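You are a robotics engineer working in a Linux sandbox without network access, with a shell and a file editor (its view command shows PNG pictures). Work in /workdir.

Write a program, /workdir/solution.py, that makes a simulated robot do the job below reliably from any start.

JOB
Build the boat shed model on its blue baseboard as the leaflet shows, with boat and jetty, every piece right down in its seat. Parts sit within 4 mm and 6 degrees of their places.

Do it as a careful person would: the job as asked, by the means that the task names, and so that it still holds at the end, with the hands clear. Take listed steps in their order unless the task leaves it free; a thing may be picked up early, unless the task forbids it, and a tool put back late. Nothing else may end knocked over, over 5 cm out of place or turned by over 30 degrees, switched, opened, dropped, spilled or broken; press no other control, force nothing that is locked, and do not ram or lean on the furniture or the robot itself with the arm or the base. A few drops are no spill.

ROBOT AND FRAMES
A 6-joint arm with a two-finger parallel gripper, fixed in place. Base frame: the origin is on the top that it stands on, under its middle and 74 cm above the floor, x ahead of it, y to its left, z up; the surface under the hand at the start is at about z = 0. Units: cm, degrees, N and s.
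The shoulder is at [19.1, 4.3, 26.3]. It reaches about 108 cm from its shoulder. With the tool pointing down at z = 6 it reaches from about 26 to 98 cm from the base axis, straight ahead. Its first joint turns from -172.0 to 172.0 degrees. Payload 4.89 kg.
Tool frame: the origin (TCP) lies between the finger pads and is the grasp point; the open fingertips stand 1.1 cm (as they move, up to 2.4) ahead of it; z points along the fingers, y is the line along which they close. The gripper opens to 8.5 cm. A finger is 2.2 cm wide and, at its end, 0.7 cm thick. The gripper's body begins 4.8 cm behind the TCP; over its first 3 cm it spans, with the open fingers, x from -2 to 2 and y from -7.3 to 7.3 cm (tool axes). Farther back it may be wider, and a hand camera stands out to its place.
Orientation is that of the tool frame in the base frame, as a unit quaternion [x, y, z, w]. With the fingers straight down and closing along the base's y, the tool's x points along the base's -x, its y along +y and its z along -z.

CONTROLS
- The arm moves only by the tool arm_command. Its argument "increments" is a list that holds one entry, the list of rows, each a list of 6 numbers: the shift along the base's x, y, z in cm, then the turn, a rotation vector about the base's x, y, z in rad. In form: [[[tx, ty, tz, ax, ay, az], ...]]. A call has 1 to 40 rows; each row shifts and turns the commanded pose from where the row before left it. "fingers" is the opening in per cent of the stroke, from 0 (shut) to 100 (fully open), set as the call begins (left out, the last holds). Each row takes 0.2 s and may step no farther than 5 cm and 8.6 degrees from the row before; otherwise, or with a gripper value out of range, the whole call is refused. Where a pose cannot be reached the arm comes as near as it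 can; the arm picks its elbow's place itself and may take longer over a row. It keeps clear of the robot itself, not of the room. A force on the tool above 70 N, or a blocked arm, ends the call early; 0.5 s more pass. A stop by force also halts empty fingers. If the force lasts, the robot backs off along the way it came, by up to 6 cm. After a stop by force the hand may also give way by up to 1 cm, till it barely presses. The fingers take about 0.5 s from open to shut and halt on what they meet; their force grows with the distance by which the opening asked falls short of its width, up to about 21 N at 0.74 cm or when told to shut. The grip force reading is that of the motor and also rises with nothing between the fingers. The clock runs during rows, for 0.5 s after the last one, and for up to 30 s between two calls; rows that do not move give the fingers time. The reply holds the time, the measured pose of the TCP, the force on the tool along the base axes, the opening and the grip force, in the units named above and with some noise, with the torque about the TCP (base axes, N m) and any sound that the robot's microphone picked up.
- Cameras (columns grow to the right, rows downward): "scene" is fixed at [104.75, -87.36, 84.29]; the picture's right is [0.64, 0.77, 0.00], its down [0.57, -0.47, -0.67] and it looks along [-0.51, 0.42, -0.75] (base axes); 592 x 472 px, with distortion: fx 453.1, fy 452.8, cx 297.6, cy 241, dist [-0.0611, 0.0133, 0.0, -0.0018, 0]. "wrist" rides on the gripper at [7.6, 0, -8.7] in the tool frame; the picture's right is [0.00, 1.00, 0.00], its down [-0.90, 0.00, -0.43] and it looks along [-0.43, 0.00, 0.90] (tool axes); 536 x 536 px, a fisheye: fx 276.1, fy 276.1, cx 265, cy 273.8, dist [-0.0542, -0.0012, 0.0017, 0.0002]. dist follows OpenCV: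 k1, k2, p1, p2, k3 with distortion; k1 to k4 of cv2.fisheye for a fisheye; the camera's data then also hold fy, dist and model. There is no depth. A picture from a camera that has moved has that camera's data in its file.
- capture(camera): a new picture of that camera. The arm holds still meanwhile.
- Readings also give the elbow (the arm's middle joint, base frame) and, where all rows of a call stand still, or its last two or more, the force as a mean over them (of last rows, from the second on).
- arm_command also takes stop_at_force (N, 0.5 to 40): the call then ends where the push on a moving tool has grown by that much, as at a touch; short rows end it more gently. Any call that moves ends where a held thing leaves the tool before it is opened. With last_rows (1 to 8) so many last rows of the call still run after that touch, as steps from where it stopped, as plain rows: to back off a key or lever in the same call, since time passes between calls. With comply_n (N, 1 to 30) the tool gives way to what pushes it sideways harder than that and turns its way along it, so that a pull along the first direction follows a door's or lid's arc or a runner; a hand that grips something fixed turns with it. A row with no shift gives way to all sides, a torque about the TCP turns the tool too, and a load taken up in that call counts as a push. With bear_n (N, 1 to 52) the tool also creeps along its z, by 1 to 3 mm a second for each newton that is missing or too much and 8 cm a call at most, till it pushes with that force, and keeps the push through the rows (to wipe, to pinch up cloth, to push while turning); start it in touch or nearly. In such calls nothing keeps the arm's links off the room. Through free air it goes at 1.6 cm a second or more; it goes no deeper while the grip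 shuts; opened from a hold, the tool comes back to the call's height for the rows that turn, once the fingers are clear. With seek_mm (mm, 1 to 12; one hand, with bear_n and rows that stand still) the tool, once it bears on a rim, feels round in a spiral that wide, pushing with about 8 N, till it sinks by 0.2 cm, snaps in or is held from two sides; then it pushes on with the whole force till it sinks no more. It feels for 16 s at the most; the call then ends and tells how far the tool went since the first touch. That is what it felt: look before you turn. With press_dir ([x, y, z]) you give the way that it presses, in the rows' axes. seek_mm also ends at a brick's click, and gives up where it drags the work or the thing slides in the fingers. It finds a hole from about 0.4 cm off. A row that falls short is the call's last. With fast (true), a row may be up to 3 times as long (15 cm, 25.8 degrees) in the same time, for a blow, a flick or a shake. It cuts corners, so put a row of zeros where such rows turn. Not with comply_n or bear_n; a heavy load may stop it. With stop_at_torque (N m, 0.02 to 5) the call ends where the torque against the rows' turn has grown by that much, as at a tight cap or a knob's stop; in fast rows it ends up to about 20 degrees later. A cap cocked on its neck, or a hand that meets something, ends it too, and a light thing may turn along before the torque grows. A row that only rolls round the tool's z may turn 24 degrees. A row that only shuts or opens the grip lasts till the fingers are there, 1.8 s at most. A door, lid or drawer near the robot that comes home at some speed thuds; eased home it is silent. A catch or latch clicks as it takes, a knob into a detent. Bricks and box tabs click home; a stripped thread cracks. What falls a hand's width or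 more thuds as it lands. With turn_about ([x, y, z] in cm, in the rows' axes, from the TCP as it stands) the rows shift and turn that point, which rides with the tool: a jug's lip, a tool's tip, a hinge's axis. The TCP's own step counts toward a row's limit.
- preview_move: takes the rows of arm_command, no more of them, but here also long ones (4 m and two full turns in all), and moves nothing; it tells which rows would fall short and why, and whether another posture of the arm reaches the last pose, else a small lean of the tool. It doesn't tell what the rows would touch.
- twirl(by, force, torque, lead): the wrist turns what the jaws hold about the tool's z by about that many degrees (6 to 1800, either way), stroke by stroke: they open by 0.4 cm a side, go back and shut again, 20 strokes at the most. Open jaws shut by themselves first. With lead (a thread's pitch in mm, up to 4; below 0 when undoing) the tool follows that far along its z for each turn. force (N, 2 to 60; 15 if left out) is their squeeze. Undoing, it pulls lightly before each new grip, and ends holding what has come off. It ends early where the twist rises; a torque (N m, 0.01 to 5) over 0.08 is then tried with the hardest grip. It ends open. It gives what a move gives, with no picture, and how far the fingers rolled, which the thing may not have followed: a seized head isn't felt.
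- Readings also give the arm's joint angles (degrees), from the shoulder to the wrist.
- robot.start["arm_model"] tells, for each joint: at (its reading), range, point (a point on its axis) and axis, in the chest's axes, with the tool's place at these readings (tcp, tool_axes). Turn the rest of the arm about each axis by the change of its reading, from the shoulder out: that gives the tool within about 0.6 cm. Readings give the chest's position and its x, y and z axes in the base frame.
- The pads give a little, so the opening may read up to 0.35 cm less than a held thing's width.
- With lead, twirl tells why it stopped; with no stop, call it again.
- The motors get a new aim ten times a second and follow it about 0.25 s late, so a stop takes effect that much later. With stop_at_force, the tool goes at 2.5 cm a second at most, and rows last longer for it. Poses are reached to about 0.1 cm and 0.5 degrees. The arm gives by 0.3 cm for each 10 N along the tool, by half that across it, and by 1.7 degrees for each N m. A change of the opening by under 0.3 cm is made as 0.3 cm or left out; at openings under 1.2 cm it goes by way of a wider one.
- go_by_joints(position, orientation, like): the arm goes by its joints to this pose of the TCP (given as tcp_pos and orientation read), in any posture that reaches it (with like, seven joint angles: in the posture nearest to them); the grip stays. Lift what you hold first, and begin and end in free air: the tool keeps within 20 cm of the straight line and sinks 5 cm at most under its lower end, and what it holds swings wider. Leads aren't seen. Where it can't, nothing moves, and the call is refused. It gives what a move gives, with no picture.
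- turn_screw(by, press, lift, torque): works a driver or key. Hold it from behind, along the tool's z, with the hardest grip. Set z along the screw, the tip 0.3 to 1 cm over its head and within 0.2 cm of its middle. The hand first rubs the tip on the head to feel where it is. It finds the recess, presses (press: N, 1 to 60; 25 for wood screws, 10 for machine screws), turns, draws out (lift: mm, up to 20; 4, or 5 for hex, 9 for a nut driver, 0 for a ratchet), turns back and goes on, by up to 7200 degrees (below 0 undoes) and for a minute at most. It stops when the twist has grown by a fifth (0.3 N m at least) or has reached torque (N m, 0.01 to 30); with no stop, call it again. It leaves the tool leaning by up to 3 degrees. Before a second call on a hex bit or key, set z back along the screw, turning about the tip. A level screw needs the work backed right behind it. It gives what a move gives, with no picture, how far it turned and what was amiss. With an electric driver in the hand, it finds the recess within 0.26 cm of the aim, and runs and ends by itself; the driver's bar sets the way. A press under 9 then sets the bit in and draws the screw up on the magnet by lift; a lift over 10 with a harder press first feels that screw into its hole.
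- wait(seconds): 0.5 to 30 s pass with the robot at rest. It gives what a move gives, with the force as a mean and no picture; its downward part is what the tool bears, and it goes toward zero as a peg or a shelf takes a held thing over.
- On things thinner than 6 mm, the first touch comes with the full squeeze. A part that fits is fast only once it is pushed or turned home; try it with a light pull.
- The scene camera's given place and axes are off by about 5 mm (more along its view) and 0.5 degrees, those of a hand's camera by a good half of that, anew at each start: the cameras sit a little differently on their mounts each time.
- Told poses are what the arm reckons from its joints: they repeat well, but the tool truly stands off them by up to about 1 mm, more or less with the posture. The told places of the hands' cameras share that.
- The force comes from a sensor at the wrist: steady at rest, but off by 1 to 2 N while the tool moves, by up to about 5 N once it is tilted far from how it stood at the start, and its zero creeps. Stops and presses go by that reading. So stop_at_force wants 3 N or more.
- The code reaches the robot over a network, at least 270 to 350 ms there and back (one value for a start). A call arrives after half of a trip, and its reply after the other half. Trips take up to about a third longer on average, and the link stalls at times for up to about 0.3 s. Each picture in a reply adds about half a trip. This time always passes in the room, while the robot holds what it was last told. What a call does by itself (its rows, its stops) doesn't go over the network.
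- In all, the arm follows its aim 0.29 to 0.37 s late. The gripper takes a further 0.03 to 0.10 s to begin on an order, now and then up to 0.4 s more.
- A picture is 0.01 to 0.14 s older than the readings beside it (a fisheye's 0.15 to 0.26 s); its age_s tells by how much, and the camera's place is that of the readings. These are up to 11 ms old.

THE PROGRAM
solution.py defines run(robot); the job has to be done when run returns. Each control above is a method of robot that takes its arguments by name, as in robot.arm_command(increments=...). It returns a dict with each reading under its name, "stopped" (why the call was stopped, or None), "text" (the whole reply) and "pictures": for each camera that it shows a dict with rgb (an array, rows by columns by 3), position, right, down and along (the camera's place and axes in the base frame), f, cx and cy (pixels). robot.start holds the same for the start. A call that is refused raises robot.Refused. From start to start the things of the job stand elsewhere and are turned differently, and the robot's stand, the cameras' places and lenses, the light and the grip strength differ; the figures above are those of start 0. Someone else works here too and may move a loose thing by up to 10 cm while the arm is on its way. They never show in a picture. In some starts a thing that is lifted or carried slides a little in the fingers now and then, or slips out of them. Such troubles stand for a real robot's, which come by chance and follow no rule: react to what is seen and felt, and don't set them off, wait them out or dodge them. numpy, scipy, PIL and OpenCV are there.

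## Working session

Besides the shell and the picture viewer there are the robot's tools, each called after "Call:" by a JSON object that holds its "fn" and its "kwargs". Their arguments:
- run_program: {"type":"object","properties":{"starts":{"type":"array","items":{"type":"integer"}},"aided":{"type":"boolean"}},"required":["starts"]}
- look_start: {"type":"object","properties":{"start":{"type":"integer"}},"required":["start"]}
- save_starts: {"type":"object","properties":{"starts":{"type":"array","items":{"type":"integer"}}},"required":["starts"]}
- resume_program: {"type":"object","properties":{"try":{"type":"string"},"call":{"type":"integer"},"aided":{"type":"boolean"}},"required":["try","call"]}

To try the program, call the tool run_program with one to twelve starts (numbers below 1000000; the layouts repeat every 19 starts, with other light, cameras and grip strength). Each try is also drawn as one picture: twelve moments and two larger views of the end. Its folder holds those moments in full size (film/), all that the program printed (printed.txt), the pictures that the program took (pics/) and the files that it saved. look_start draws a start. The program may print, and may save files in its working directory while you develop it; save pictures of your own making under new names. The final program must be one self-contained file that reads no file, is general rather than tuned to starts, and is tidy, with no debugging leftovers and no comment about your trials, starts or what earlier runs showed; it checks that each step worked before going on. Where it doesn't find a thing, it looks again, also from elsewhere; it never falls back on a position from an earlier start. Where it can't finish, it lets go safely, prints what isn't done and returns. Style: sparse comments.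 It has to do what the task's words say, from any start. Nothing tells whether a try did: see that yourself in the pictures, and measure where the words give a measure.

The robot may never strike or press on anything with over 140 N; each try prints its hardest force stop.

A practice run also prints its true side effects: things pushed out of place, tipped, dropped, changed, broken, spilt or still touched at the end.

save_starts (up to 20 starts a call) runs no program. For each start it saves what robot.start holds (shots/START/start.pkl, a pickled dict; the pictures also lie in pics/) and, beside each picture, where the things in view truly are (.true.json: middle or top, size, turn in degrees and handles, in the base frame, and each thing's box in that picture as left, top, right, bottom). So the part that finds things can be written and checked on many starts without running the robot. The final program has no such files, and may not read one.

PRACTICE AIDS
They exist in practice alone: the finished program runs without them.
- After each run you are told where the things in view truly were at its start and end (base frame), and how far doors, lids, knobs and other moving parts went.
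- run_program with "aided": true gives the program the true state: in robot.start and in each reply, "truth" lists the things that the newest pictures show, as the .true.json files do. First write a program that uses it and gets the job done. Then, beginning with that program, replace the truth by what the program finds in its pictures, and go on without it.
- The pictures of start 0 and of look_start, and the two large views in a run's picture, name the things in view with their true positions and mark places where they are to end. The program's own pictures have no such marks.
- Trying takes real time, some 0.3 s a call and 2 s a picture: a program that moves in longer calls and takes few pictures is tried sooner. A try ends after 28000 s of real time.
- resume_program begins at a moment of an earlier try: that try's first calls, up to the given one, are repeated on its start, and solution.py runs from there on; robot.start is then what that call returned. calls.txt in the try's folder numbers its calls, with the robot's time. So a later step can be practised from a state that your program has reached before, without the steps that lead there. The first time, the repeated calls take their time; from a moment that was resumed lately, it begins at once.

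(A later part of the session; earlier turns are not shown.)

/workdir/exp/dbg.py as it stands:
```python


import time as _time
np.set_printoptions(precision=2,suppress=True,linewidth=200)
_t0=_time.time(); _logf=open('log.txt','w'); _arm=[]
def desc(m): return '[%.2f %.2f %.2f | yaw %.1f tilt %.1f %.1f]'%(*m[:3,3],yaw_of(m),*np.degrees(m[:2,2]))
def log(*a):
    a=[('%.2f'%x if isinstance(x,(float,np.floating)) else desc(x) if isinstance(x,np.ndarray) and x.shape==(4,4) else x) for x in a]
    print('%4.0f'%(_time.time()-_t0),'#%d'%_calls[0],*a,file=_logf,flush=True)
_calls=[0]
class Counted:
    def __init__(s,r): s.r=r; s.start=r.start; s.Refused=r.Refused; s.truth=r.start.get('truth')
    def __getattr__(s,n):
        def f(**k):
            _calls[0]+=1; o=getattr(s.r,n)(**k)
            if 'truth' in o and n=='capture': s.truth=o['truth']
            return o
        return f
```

View /workdir/tmp/o.png

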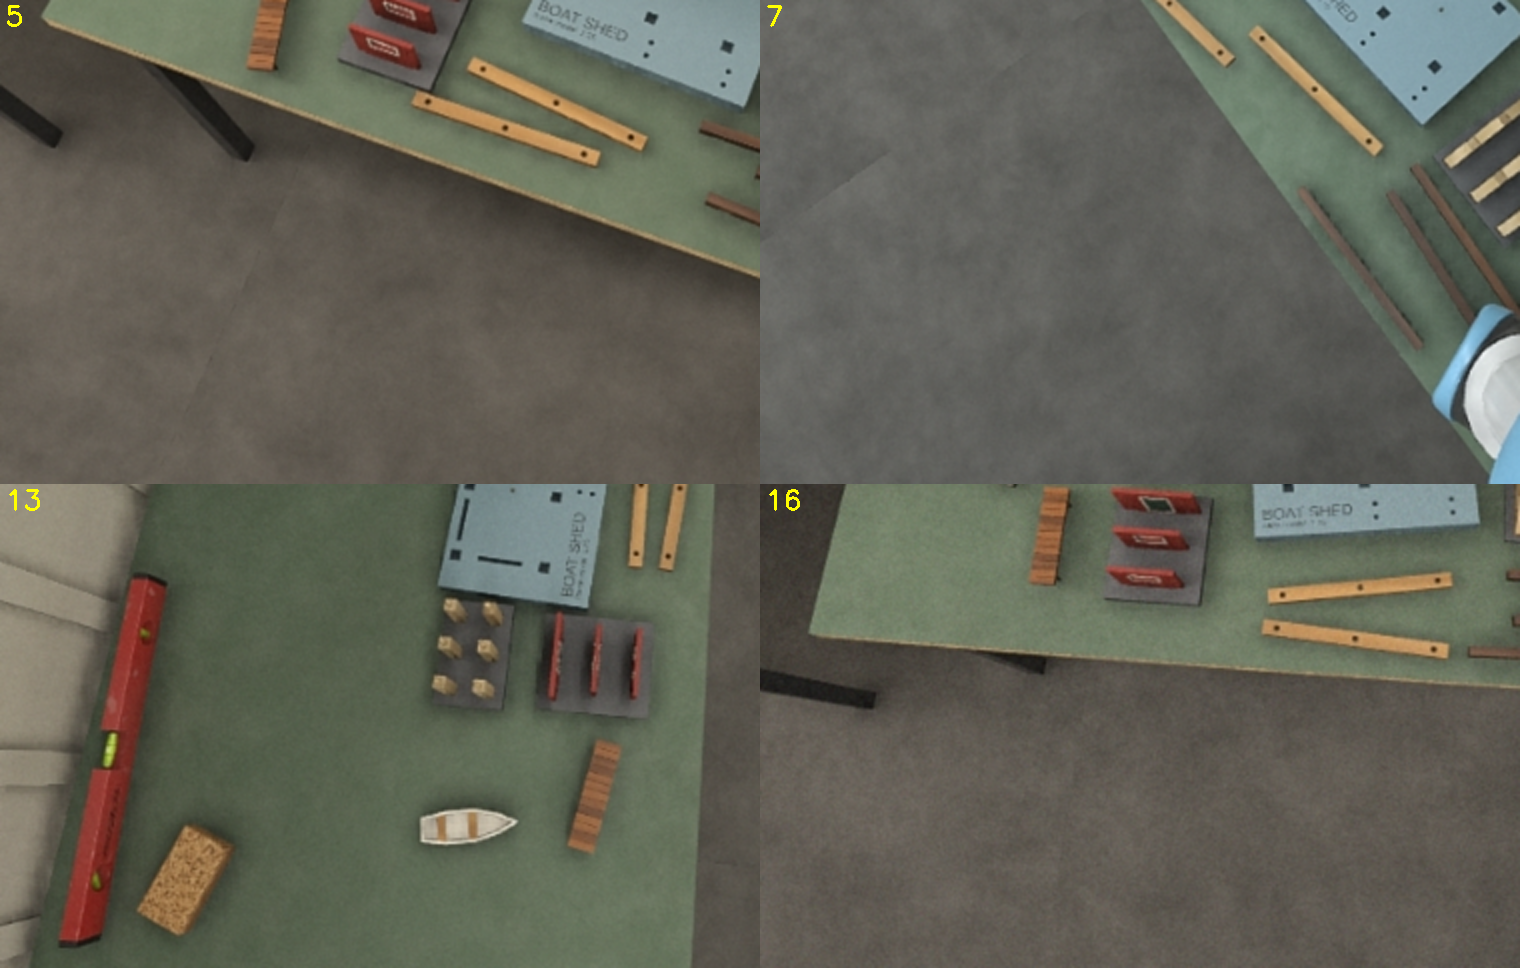

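```bash
cd /workdir; ls; ls runs exp src; cat build.sh; wc -l src/*.py; cat src/a_geom.py src/b_parts.py
```

```text
__pycache__
build.sh
cam.py
crop.py
dev.py
exp
grid.py
kin.py
lg.sh
lib0.py
mont.py
pics
runs
shots
solution.py
src
start0
t1.py
t10.py
t11.py
t12.py
t13.py
t14.py
t15.py
t16.py
t17.py
t18.py
t2.py
t3.py
t4.py
t5.py
t6.py
t7.py
t8.py
t9.py
tmp
exp:
dbg.py
e1.py
e2.py
e3.py
e4.py
e5.py
e6.py
e7.py

runs:
002_start10
003_start10
004_start10
005_start10
006_start12
006_start16
006_start5
006_start8
007_start8
008_start8
009_start8
010_start3
010_start8
011_start8
012_start8
013_start8

src:
a_geom.py
b_parts.py
c_view.py
d_arm.py
e_kit.py
f_job.py
#!/bin/bash
# ./build.sh [exp files] : dev build with logging ; ./build.sh final : stripped build
cd /workdir
if [ "$1" = final ]; then cat src/*.py | grep -v '#D$' > solution.py; else cat src/*.py exp/dbg.py $@ > solution.py; fi
python3 -m py_compile solution.py
  187 src/a_geom.py
   81 src/b_parts.py
  305 src/c_view.py
  204 src/d_arm.py
  109 src/e_kit.py
  347 src/f_job.py
 1233 total
import copy
import functools
import itertools

import cv2
import numpy as np
from scipy import ndimage
from scipy.spatial import ConvexHull
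from scipy.spatial.transform import Rotation

EX, EY, EZ = np.eye(3)


# ---------------------------------------------------------------- frames

def frame(rot=None, pos=(0, 0, 0)):
    m = np.eye(4)
    if rot is not None:
        m[:3, :3] = rot
    m[:3, 3] = pos
    return m


def spin(vec):
    return Rotation.from_rotvec(vec).as_matrix()


def rotvec(rot):
    return Rotation.from_matrix(rot[:3, :3]).as_rotvec()


def at(x=0.0, y=0.0, z=0.0, yaw=0.0):
    return frame(spin(EZ * np.radians(yaw)), (x, y, z))


def turned(axis, deg):
    return frame(spin(axis * np.radians(deg)))


def inv(m):
    return frame(m[:3, :3].T, -m[:3, :3].T @ m[:3, 3])


def apply(m, pts):
    return np.asarray(pts, float) @ m[:3, :3].T + m[:3, 3]


def unit(v):
    return v / (np.linalg.norm(v, axis=-1, keepdims=True) + 1e-12)


def wrap(deg, period=360.0):
    return (deg + period / 2) % period - period / 2


def heading(v):
    return np.degrees(np.arctan2(v[1], v[0]))


def yaw_of(m):
    return heading(m[:3, 0])


def tilt_of(m):
    return np.degrees(np.arccos(np.clip(m[2, 2], -1, 1)))


def shifted(m, d):
    return frame(m[:3, :3], m[:3, 3] + d)


def raised(m, z):
    return shifted(m, EZ * (z - m[2, 3]))


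def apart(a, b):
    return np.linalg.norm(a[:3, 3] - b[:3, 3]), np.degrees(np.linalg.norm(rotvec(inv(a) @ b)))


# ---------------------------------------------------------------- shapes

def box(x0, x1, y0, y1, z0, z1):
    return np.array(list(itertools.product((x0, x1), (y0, y1), (z0, z1))), float)


def slab(outline, axis, lo, hi):
    return np.array([np.insert(np.array(p, float), axis, h) for p in outline for h in (lo, hi)])


def rect(x, y, dx, dy, z):
    return [(x + a * dx / 2, y + b * dy / 2, z) for a, b in ((-1, -1), (1, -1), (1, 1), (-1, 1))]


def ring(x, y, r, z, n=12):
    r = r / np.cos(np.pi / n)
    return [(x + r * np.cos(a), y + r * np.sin(a), z) for a in np.arange(n) * 2 * np.pi / n]


def along(a, b, step):
    a, b = np.array(a, float), np.array(b, float)
    length = np.linalg.norm(b - a)
    n = max(1, int(round(length / step)))
    s = 0.5 + (np.arange(n) + 0.5 - n / 2) / n * max(0.0, 1 - 0.1 / length)
    return a + s[:, None] * (b - a), np.tile(unit(b - a), (n, 1))


def skin(solids, step=0.6):
    """Points spread over the faces of convex solids."""
    pts = []
    for solid in solids:
        for tri in solid[ConvexHull(solid).simplices]:
            n = int(np.linalg.norm(tri - tri[[1, 2, 0]], axis=1).max() / step) + 1
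            mix = [(i, j, n - i - j) for i in range(n + 1) for j in range(n + 1 - i)]
            pts.append(np.array(mix) @ tri / n)
    pts = np.vstack(pts)
    thinned = pts[np.unique(np.rint(pts / (step * 0.8)), axis=0, return_index=True)[1]]
    return np.vstack([thinned, *solids])


class Shape:
    """Convex solids, upright rods and outlines drawn on faces, with points along their edges."""
    colour = None

    def __init__(self, solids, rods=(), loops=(), step=0.3, creases=True):
        rod_solids = [np.array(ring(x, y, r * 0.9, z0, 8) + ring(x, y, r * 0.9, z1, 8))
                      for x, y, r, z0, z1 in rods]
        hulls = [ConvexHull(s) for s in list(solids) + rod_solids]
        planes = [np.unique(h.equations.round(6) + 0.0, axis=0) for h in hulls]
        most = max(map(len, planes))
        self.planes = np.array([p[np.arange(most) % len(p)] for p in planes])
        self.solids = [h.points for h in hulls]
        self.corners = np.vstack(self.solids)
        self.lo, self.hi = self.corners.min(0), self.corners.max(0)
        self.middle = (self.lo + self.hi) / 2
        rows = [np.zeros((0, 7))]
        for hull in hulls[:len(solids) if creases else 0]:
            for pts, tan in self._edges(hull, step):
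                rows.append(np.c_[pts, tan, np.zeros(len(pts))][self._is_crease(pts, tan[0])])
        for loop in loops:
            for a, b in zip(loop, loop[1:] + loop[:1]):
                pts, tan = along(a, b, step)
                rows.append(np.c_[pts, tan, np.zeros(len(pts))])
        for x, y, r, z0, z1 in rods:
            pts, tan = along((x, y, z0), (x, y, z1), step / 2)
            rows += [np.c_[pts, tan, np.full(len(pts), side)] for side in (r, -r)]
        self.edge = np.repeat(np.arange(len(rows)), [len(r) for r in rows])
        rows = np.vstack(rows)
        self.pts, self.tan, self.radius = rows[:, :3], rows[:, 3:6], rows[:, 6]

    @staticmethod
    def _edges(hull, step):
        for i, (face, others) in enumerate(zip(hull.simplices, hull.neighbors)):
            for k, j in enumerate(others):
                if j > i and hull.equations[i, :3] @ hull.equations[j, :3] < 0.94:
                    yield along(*hull.points[np.delete(face, k)], step)

    def _is_crease(self, pts, tan):
        a = unit(np.cross(tan, EX if abs(tan[0]) < 0.7 else EY))
        ang = (np.arange(36) + 0.5) * np.pi / 18
        around = 0.02 * (np.cos(ang)[:, None] * a + np.sin(ang)[:, None] * np.cross(tan, a))
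        inside = self.depth((pts[:, None] + around).reshape(-1, 3)) > -1e-4
        return inside.reshape(len(pts), -1).mean(1) < 0.45

    def skin(self):
        return skin(self.solids)

    def moved(self, m):
        other = copy.copy(self)
        normals = self.planes[..., :3] @ m[:3, :3].T
        other.planes = np.dstack([normals, self.planes[..., 3] - normals @ m[:3, 3]])
        other.pts, other.tan = apply(m, self.pts), self.tan @ m[:3, :3].T
        return other

    def depth(self, pts):
        return -(pts @ self.planes[..., :3].transpose(0, 2, 1) + self.planes[:, None, :, 3]).max(2).min(0)

    def hides(self, pts, eye, grow):
        """Which of the points lie behind this shape, grown by a margin, as seen from the eye."""
        normals, offsets = self.planes[..., :3], self.planes[..., 3] - grow
        start = (normals @ eye + offsets)[:, None]
        slope = (pts - eye) @ normals.transpose(0, 2, 1)
        slope[np.abs(slope) < 1e-9] = 1e-9
        t = -start / slope
        enter = np.where(slope < 0, t, 0).max(2)
        leave = np.where(slope > 0, t, 1).min(2)
        return (np.maximum(enter, 0) < np.minimum(leave, 1)).any(0)


# ---------------------------------------------------------------- the kit
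# Each part's origin is under its middle, x along its length. The baseboard's is on its top face.

SOCKETS = [(x, y) for y in (8.5, -3.5) for x in (-10, 0, 10)]
BOARD = Shape([box(-14.5, 14.5, -10, 10, -3, 0)], creases=False, loops=(
    [rect(0, 0, 29, 20, 0)]
    + [rect(x, y, 1.48, 1.48, 0) for x, y in SOCKETS]
    + [rect(-5, 8.5, 6.08, 0.68, 0), rect(5, 8.5, 6.08, 0.68, 0), rect(-10, 2.5, 0.68, 6.08, 0)]
    + [ring(x, y, 0.35, 0, 8) for x in (1.2, 11.2) for y in (-6.5, -8.3)]))
POST = Shape([box(-0.7, 0.7, -0.7, 0.7, 0, 9.6)], rods=[(0, 0, 0.34, 9.6, 11.3)], step=0.15)
BEAM = Shape([box(-11.8, 11.8, -0.9, 0.9, 0, 1.2)], loops=[ring(x, 0, 0.38, 1.2) for x in (-10, 0, 10)], step=0.25)


def wall(half, trim):
    x, z0, z1 = trim
    return Shape([box(-half, half, -0.3, 0.3, 1.2, 8.4), box(-3, 3, -0.3, 0.3, 0, 1.3)],
                 loops=[[(-x, y, z0), (x, y, z0), (x, y, z1), (-x, y, z1)] for y in (-0.33, 0.33)], step=0.15)


def truss():
    def roof(x):
        return 1.2 + 0.7 * (8.5 - x)
    half = [[(8.5, 1.2), (5.25, roof(5.25)), (5.25, 1.37), (5.5, 1.2)],
            [(5.5, 1.2), (5.5, 3.0), (3.95, 3.0), (3.95, 2.28)],
            [(3.95, 2.28), (3.95, roof(3.95)), (0.65, roof(0.65)), (0.65, 4.6)]]
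    solids = [box(-8.5, 8.5, -0.7, 0.7, 0, 1.2), box(-0.65, 0.65, -0.7, 0.7, 1.2, 5.8)]
    solids += [slab([(s * x, z) for x, z in part], 1, -0.7, 0.7) for part in half for s in (-1, 1)]
    return Shape(solids, step=0.25)


def purlin():
    feet = [(-12.5, -10.75), (-9.25, -0.75), (0.75, 9.25), (10.75, 12.5)]
    return Shape([box(-12.5, 12.5, -0.6, 0.6, 0.4, 1.9)] + [box(a, b, -0.6, 0.6, 0, 0.5) for a, b in feet], step=0.25)


def boat():
    def around(side, z):
        return [(x, y, z) for x, y in side] + [(x, -y, z) for x, y in side[-2::-1]]
    rim = around([(-5.95, 1.4), (-2.95, 1.9), (0.65, 1.9), (3.55, 1.15), (5.95, 0)], 2.3)
    well = around([(-5.65, 1.15), (-2.93, 1.6), (0.61, 1.6), (3.45, 0.87), (5.25, 0)], 2.3)
    band = around([(-5.95, 1.34), (-2.95, 1.82), (0.65, 1.82), (3.32, 1.1), (5.53, 0)], 0.8)
    keel = around([(-5.95, 1.31), (-2.95, 1.78), (0.65, 1.78), (3.19, 1.08), (5.3, 0)], 0)
    return Shape([np.array(rim + keel)], loops=[rim, well, band, keel], creases=False, step=0.2)


WINDOW_WALL, DOOR_WALL = wall(4.1, (1.95, 4.1, 6.85)), wall(5.1, (1.85, 1.25, 7.2))
TRUSS, PURLIN, BOAT = truss(), purlin(), boat()
JETTY = Shape([box(-6.45, 6.45, -1.6, 1.6, 3.0, 3.8)],
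              rods=[(x, y, 0.3, 0.1, 3.0) for x in (-5, 5) for y in (-0.9, 0.9)], step=0.2)


# ---------------------------------------------------------------- the hand

def tip_ahead(gap):
    return np.sqrt(5.7 ** 2 - (gap / 2 - 0.6) ** 2) - 3.3


def hand_solids(gap):
    g, tip = gap / 2, tip_ahead(gap)
    solids = [box(-1.6, 1.6, -4.2, 4.2, -9, -5.3), box(-3.75, 3.75, -4.2, 4.2, -14, -8)]
    for s in (-1, 1):
        outer = [(g + 0.15, tip - 4.0), (g + 2.9, tip - 4.0), (max(g + 3.2, 5.9), tip - 7.2), (4, -9), (g + 0.15, -6)]
        inner = [(g + 0.1, tip - 5.3), (g + 1.4, tip - 4.9), (2, -9), (0.6, -9), (0.6, -6.5)]
        solids += [box(-1.1, 1.1, s * (g + 0.02), s * (g + 0.7), tip - 4.0, tip),
                   box(-0.8, 0.8, s * (g + 0.7), s * (g + 1.45), tip - 4.0, tip - 0.65),
                   slab([(s * y, z) for y, z in outer], 0, -1.4, 1.4),
                   slab([(s * y, z) for y, z in inner], 0, -1.95, 1.95)]
    return solids


@functools.lru_cache(maxsize=None)
def hand_shape(gap):
    return Shape(hand_solids(gap), creases=False)


@functools.lru_cache(maxsize=None)
def hand_skin(gap):
    fittings = [box(3.5, 9.8, -1.6, 1.6, -12, -8.1), box(-7.2, -3.5, -2, 2, -13.5, -8.3)]
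    return skin(hand_solids(gap) + fittings)
```

```bash
cd /workdir; cat src/c_view.py
```

```text
# ---------------------------------------------------------------- cameras and edge fitting

def match(tint, colour):
    lo, hi = np.float32(colour).T
    beyond = np.maximum(np.maximum(lo - tint, tint - hi), 0) / np.float32([0.03, 0.03, 0.12])
    return np.exp(-0.5 * (beyond ** 2).sum(-1))


class View:
    def __init__(self, pic, mount=None, blockers=()):
        u, _, vt = np.linalg.svd(np.array([pic["right"], pic["down"], pic["along"]], float).T)
        self.told = frame(u @ vt, pic["position"])
        self.mount = np.eye(4) if mount is None else mount
        self.focal = np.array([pic["f"], pic.get("fy", pic["f"])])
        self.centre = np.array([pic["cx"], pic["cy"]])
        self.dist = np.array(pic.get("dist", np.zeros(5)), float)
        self.fisheye = pic.get("model") == "fisheye"
        self.img = np.asarray(pic["rgb"], np.float32)
        self.size = np.array(self.img.shape[1::-1])
        self.blockers = list(blockers)

    @property
    def pose(self):
        return self.told @ self.mount

    def project(self, pts):
        q = apply(inv(self.pose), pts)
        k = self.dist
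        if self.fisheye:
            r = np.hypot(q[..., 0], q[..., 1]) + 1e-9
            t = np.minimum(np.arctan2(r, q[..., 2]), 1.5)
            t2 = t * t
            xy = q[..., :2] * (t * (1 + t2 * (k[0] + t2 * (k[1] + t2 * (k[2] + t2 * k[3])))) / r)[..., None]
        else:
            a, b = (np.clip(q[..., i] / np.maximum(q[..., 2], 1e-3), -1.2, 1.2) for i in (0, 1))
            r2 = a * a + b * b
            g = 1 + r2 * (k[0] + r2 * (k[1] + r2 * k[4]))
            xy = np.stack([a * g + 2 * k[2] * a * b + k[3] * (r2 + 2 * a * a),
                           b * g + k[2] * (r2 + 2 * b * b) + 2 * k[3] * a * b], -1)
        return xy * self.focal + self.centre

    def shows(self, uv, margin=6):
        ok = ((uv > margin) & (uv < self.size - 1 - margin)).all(-1)
        if self.fisheye:
            ok &= np.linalg.norm(uv - self.centre, axis=-1) < self.size[0] / 2 - 8 - margin
        return ok

    def sample(self, uv, img=None):
        uv = uv.astype(np.float32)
        return cv2.remap(self.img if img is None else img, uv[..., 0], uv[..., 1], cv2.INTER_LINEAR,
                         borderMode=cv2.BORDER_REPLICATE)

    def tint(self):
        """Log red/green, log blue/green and log brightness, each relative to the green table top."""
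        log = np.log(cv2.GaussianBlur(self.img, (0, 0), 0.6) + 4)
        tint = np.dstack([log[..., 0] - log[..., 1], log[..., 2] - log[..., 1], log[..., 1]])
        green = (tint[..., 0] + tint[..., 1] < -0.22) & (tint[..., 0] < 0) & (tint[..., 1] < -0.04) & (tint[..., 2] > 3.7)
        return tint - (np.median(tint[green], 0) if green.sum() > 500 else np.float32([-0.12, -0.19, 4.7]))

    def clear(self):
        """1 where the picture shows the room, 0 on the hand and outside the lens."""
        uv = np.stack(np.meshgrid(*map(np.arange, self.size)), -1)
        clear = self.shows(uv, 1).astype(np.uint8)
        for shape, pose in self.blockers:
            for solid in shape.solids:
                rim = np.vstack([np.linspace(a, b, 5) for a, b in itertools.combinations(solid, 2)])
                cv2.fillConvexPoly(clear, cv2.convexHull(self.project(apply(pose, rim)).astype(np.int32)), 0)
        return cv2.erode(clear, np.ones((7, 7), np.uint8)).astype(np.float32)

    def share(self, colour, pts, others):
        """How many of the points are in sight, and how many of these show the colour."""
        uv = self.project(pts)[None]
        seen = (self.shows(uv) & (self.sample(uv, self.clear) > 0.9))[0] & ~self.hidden(pts, others, 0.05)
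        return seen.sum(), match(self.sample(uv, self.tint)[0], colour)[seen].sum()

    def hidden(self, pts, bodies, grow):
        out = np.zeros(len(pts), bool)
        for shape, pose in bodies:
            back = inv(pose)
            out |= shape.hides(apply(back, pts), apply(back, self.pose[:3, 3]), grow)
        return out


class Edges:
    """The visible edge points of a shape in one view, each with the picture's contrast across it."""
    STEP = 0.5

    def __init__(self, view, shape, pose, others=(), reach=4.0):
        self.view = view
        eye = apply(inv(pose), view.pose[:3, 3])
        side = unit(np.cross(shape.tan, shape.pts - eye))
        local = shape.pts + side * shape.radius[:, None]
        keep = view.shows(view.project(apply(pose, local)))
        keep &= np.abs((unit(local - eye) * shape.tan).sum(1)) < 0.985
        self.total = len(local)
        keep[keep] = ~shape.hides(local[keep], eye, -0.004)
        keep[keep] = ~view.hidden(apply(pose, local[keep]), view.blockers, 0.12)
        keep[keep] = ~view.hidden(apply(pose, local[keep]), others, -0.01)
        self.local, edge = local[keep], shape.edge[keep]
        # The points of one edge share their error, so a long edge counts little more than a short one.
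        self.vote = 1 / (1 + np.bincount(edge)[edge] / 5)
        self.count = len(self.local)
        if not self.count:
            return
        pts = apply(pose, self.local)
        self.uv = view.project(pts)
        tan = unit(view.project(pts + 0.01 * shape.tan[keep] @ pose[:3, :3].T) - self.uv)
        self.normal = tan[:, ::-1] * (1, -1)
        self.half = int(reach / self.STEP) + 6
        across = np.arange(-self.half, self.half + 1)[None, :, None] * self.STEP * self.normal[:, None]
        strip = sum(view.sample((self.uv + s * tan)[:, None] + across) for s in (-1.2, 0, 1.2)) / 3
        slope = ndimage.gaussian_filter1d(strip, 1.3, axis=1, order=1) / self.STEP
        grey = slope.mean(2, keepdims=True)
        self.contrast = np.sqrt(grey[..., 0] ** 2 + 1.5 * ((slope - grey) ** 2).sum(2))
        if shape.colour is not None:
            own = match(view.sample(self.uv[:, None] + across, view.tint), shape.colour)
            self.contrast *= 0.3 + 0.7 * ndimage.gaussian_filter1d(ndimage.maximum_filter1d(own, 11, axis=1), 1, axis=1)
        level = strip.mean((1, 2))[:, None] + 30
        self.strength = np.tanh(self.contrast / level * 22)

    def rows(self, pose):
        """Points in the base frame, their shift across the edge in pixels, and its gradient."""
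        pts = apply(pose, self.local)
        uv = self.view.project(pts)
        grad = np.stack([((self.view.project(pts + 0.01 * e) - uv) * self.normal).sum(1) for e in np.eye(3)], 1)
        return pts, ((uv - self.uv) * self.normal).sum(1), grad * 100

    def peaks(self, shift, window):
        """The strongest edge near each predicted place: its shift and a weight."""
        c = self.contrast
        offsets = np.arange(-self.half, self.half + 1) * self.STEP
        is_peak = np.zeros(c.shape, bool)
        is_peak[:, 1:-1] = (c[:, 1:-1] > c[:, :-2]) & (c[:, 1:-1] >= c[:, 2:])
        off = (offsets - shift[:, None]) / window
        merit = np.where(is_peak & (np.abs(off) < 1), c * (1 - 0.7 * off ** 2), 0)
        k = np.clip(merit.argmax(1), 1, c.shape[1] - 2)
        i = np.arange(len(k))
        a, b, d = c[i, k - 1], c[i, k], c[i, k + 1]
        fine = np.clip(0.5 * (a - d) / np.minimum(a - 2 * b + d, -1e-6), -0.5, 0.5)
        weight = np.where(merit[i, k] > 0, np.clip(self.strength[i, k] * 1.5 - 0.3, 0, 1), 0)
        return offsets[k] + fine * self.STEP, weight


def twist_rows(pts, grad, pose):
    return np.c_[grad @ pose[:3, :3], np.cross(pts - pose[:3, 3], grad) @ pose[:3, :3]]


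def nudged(pose, step):
    return pose @ frame(spin(step[3:]), step[:3])


def offset(base, pose):
    d = inv(base) @ pose
    return np.r_[d[:3, 3], rotvec(d)]


def spreads(sigma):
    return np.maximum(np.r_[sigma[:3], np.radians(sigma[3:])], 1e-5)


def robust(err, scale):
    return np.clip(1 - (err / scale) ** 2, 0, 1) ** 2


def search(views, shape, pose, span, others=()):
    """Best match of the edges among poses within the span (cm and degrees, in the shape's axes)."""
    span = spreads(span)
    arm = np.linalg.norm(shape.pts, axis=1).max()
    near = min(np.linalg.norm(v.pose[:3, 3] - pose[:3, 3]) / v.focal[0] for v in views)
    reach = min(45.0, (np.linalg.norm(span[:3]) + arm * np.linalg.norm(span[3:])) / near + 2)
    sets = [e for e in (Edges(v, shape, pose, others, reach) for v in views) if e.count]
    if not sets:
        return pose
    jac = np.vstack([twist_rows(*e.rows(pose)[::2], pose) for e in sets]) / Edges.STEP
    strength = np.vstack([e.strength for e in sets])
    votes = np.cumsum(np.concatenate([e.vote for e in sets]))
    pick = np.searchsorted(votes, np.linspace(0, votes[-1], min(2 * len(jac), 400)))
    jac, strength, half = jac[pick], strength[pick], sets[0].half
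    strength = strength - 0.5 * ndimage.uniform_filter1d(strength, 17, axis=1)
    rng = np.random.default_rng(0)
    steps = np.vstack([np.zeros(6), rng.uniform(-1, 1, (3000, 6)) * span])
    for blur in (2.5, 1.5, 0.8, 0.5):
        smooth = ndimage.gaussian_filter1d(strength, blur, axis=1)
        k = np.clip(np.rint(steps @ jac.T).astype(int) + half, 0, 2 * half)
        merit = smooth[np.arange(len(jac)), k].mean(1) - 0.004 * ((steps / span) ** 2).sum(1)
        best = steps[np.argsort(-merit)[:30]]
        jitter = np.minimum(span / 3, blur / np.sqrt((jac ** 2).mean(0) + 1e-9))
        steps = np.vstack([best, np.repeat(best, 30, 0) + rng.normal(size=(900, 6)) * jitter])
    return nudged(pose, best[0])


class Fit:
    """A shape's pose fitted to the edges in some views, held to a prior by sigma (cm and degrees)."""

    def __init__(self, views, shape, pose, sigma, others=(), span=None, pivot=None):
        local = np.eye(4) if pivot is None else inv(pivot) @ pose
        shape, pose = shape.moved(local), pose @ inv(local)
        prior, stiff = pose, 1 / spreads(sigma) ** 2
        if span is not None:
            pose = search(views, shape, pose, span, others)
        self.count, self.score, self.support = 0, 0.0, np.zeros(6)
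        for windows in ((2.5, 2.0, 1.5), (1.5, 1.2, 1.2)):
            sets = [e for e in (Edges(v, shape, pose, others) for v in views) if e.count]
            for window in windows if sets else ():
                jac, err, weight = [], [], []
                for e in sets:
                    pts, shift, grad = e.rows(pose)
                    found, w = e.peaks(shift, window)
                    jac.append(twist_rows(pts, grad, pose))
                    err.append(found - shift)
                    weight.append(w)
                jac, err, weight = np.vstack(jac), np.concatenate(err), np.concatenate(weight)
                vote, step = np.concatenate([e.vote for e in sets]), np.zeros(6)
                for _ in range(3):
                    w = vote * weight * robust(err - jac @ step, window) / 0.4 ** 2
                    info = jac.T @ (jac * w[:, None]) + np.diag(stiff)
                    step = np.linalg.solve(info, jac.T @ (w * err) - stiff * offset(prior, pose))
                pose = nudged(pose, step)
                agree = np.minimum(2 * weight, 1) * (np.abs(err - jac @ step) < 0.8)
                self.count, self.score = len(err), float(agree @ vote / vote.sum())
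                self.support = (agree * vote) @ jac ** 2 / (vote @ jac ** 2 + 1e-9)
        self.pose = pose @ local


def calibrate(views, shape, pose, mount):
    """Fits the hand camera's mount and a level shape's pose together. The mount is changed in place."""
    stiff = 1 / np.r_[spreads((9, 9, 0.3, 0.1, 0.1, 9)), spreads((0.5, 0.5, 0.8, 0.7, 0.7, 0.7))] ** 2
    first = pose
    for turn in range(4):
        sets = []
        for v in views:
            own = pose if turn else Fit([v], shape, pose, (1, 1, 0.5, 0.6, 0.6, 2), span=(0.8, 0.8, 0.5, 0, 0, 1.5)).pose
            e = Edges(v, shape, own)
            if e.count:
                sets.append((e, *e.peaks(np.zeros(e.count), 1.5)))
        for k in range(4):
            jac, err, weight = [], [], []
            for e, found, w in sets:
                pts, shift, grad = e.rows(pose)
                jac.append(np.c_[twist_rows(pts, grad, pose), -twist_rows(pts, grad, e.view.pose)])
                err.append(found - shift)
                weight.append(w)
            jac, err, weight = np.vstack(jac), np.concatenate(err), np.concatenate(weight)
            w = weight * (robust(err, 1.5) if turn or k > 1 else 1) / 0.6 ** 2
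            pull = np.r_[offset(first, pose), offset(np.eye(4), mount)]
            step = np.linalg.solve(jac.T @ (jac * w[:, None]) + np.diag(stiff), jac.T @ (w * err) - stiff * pull)
            pose = nudged(pose, step[:6])
            mount[:] = nudged(mount, step[6:])
    return pose, float(np.sqrt((w * err ** 2).sum() / w.sum()))


def colour_maps(views, colour, grid, levels):
    """For each height and each place of the grid: how well the views agree that the colour is there."""
    layers = [np.dstack([match(v.tint, colour) * v.clear, v.clear]) for v in views]
    maps = []
    for z in levels:
        pts = np.dstack([grid, np.full(grid.shape[:2], z)])
        total = 0
        for view, layer in zip(views, layers):
            uv = view.project(pts)
            weight = view.shows(uv, 1) * (30 / np.linalg.norm(pts - view.pose[:3, 3], axis=2)) ** 2
            total = total + view.sample(uv, layer) * weight[..., None]
        maps.append(((total[..., 0] + 0.002) / (total[..., 1] + 0.008)) ** 2)
    return np.float32(maps)


def spot(views, marks, area, count, period=180, step=0.25, spacing=2.0):
    """Places (merit, x, y, yaw) in the area where each set of marks (colour, points) falls on its colour."""
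    (x0, y0), (x1, y1) = area
    grid = np.stack(np.meshgrid(np.arange(x0, x1, step), np.arange(y0, y1, step)), -1)
    radius = max(np.linalg.norm(pts[:, :2], axis=1).max() for _, pts in marks)
    pad, sets = int(radius / step) + 2, []
    for colour, pts in marks:
        levels, level_of = np.unique(pts[:, 2].round(1), return_inverse=True)
        maps = np.pad(colour_maps(views, colour, grid, levels), ((0, 0), (pad, pad), (pad, pad)))
        sets.append((pts, level_of, maps))
    own, level_of, maps = sets[0]
    near = ndimage.maximum_filter(maps[level_of[0]], int(2 * np.linalg.norm(own[0, :2]) / step) + 7)
    rows, cols = np.nonzero(near[pad:-pad, pad:-pad] > 0.15)
    if not len(rows):
        return []
    flat = (rows + pad) * maps.shape[2] + cols + pad
    best, best_yaw = np.zeros(len(flat)), np.zeros(len(flat))
    for yaw in np.arange(0, period, np.degrees(1.5 * step / radius) if radius > 1 else period):
        merit = 1
        for pts, level_of, maps in sets:
            cells = np.rint(apply(at(yaw=yaw), pts)[:, :2] / step).astype(int)
            hops = (level_of * maps.shape[1] + cells[:, 1]) * maps.shape[2] + cells[:, 0]
            merit = merit * sum(maps.ravel()[flat + hop] for hop in hops) / len(hops)
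        best_yaw[merit > best] = yaw
        best = np.maximum(best, merit)
    xy, found = grid[rows, cols], []
    while len(found) < count and best.max() > 0.15:
        top = best.max()
        tied = np.flatnonzero((best > top - 0.02) & (np.linalg.norm(xy - xy[best.argmax()], axis=1) < spacing))
        k = tied[np.linalg.norm(xy[tied] - xy[tied].mean(0), axis=1).argmin()]
        found.append((float(top), *xy[k], best_yaw[k]))
        local = apply(inv(at(*xy[k], 0, best_yaw[k])), np.c_[xy, np.zeros(len(xy))])
        best[(np.abs(local[:, :2]) < np.abs(own[:, :2]).max(0) + spacing / 2).all(1)] = 0
        best[tied] = 0
    return found
```

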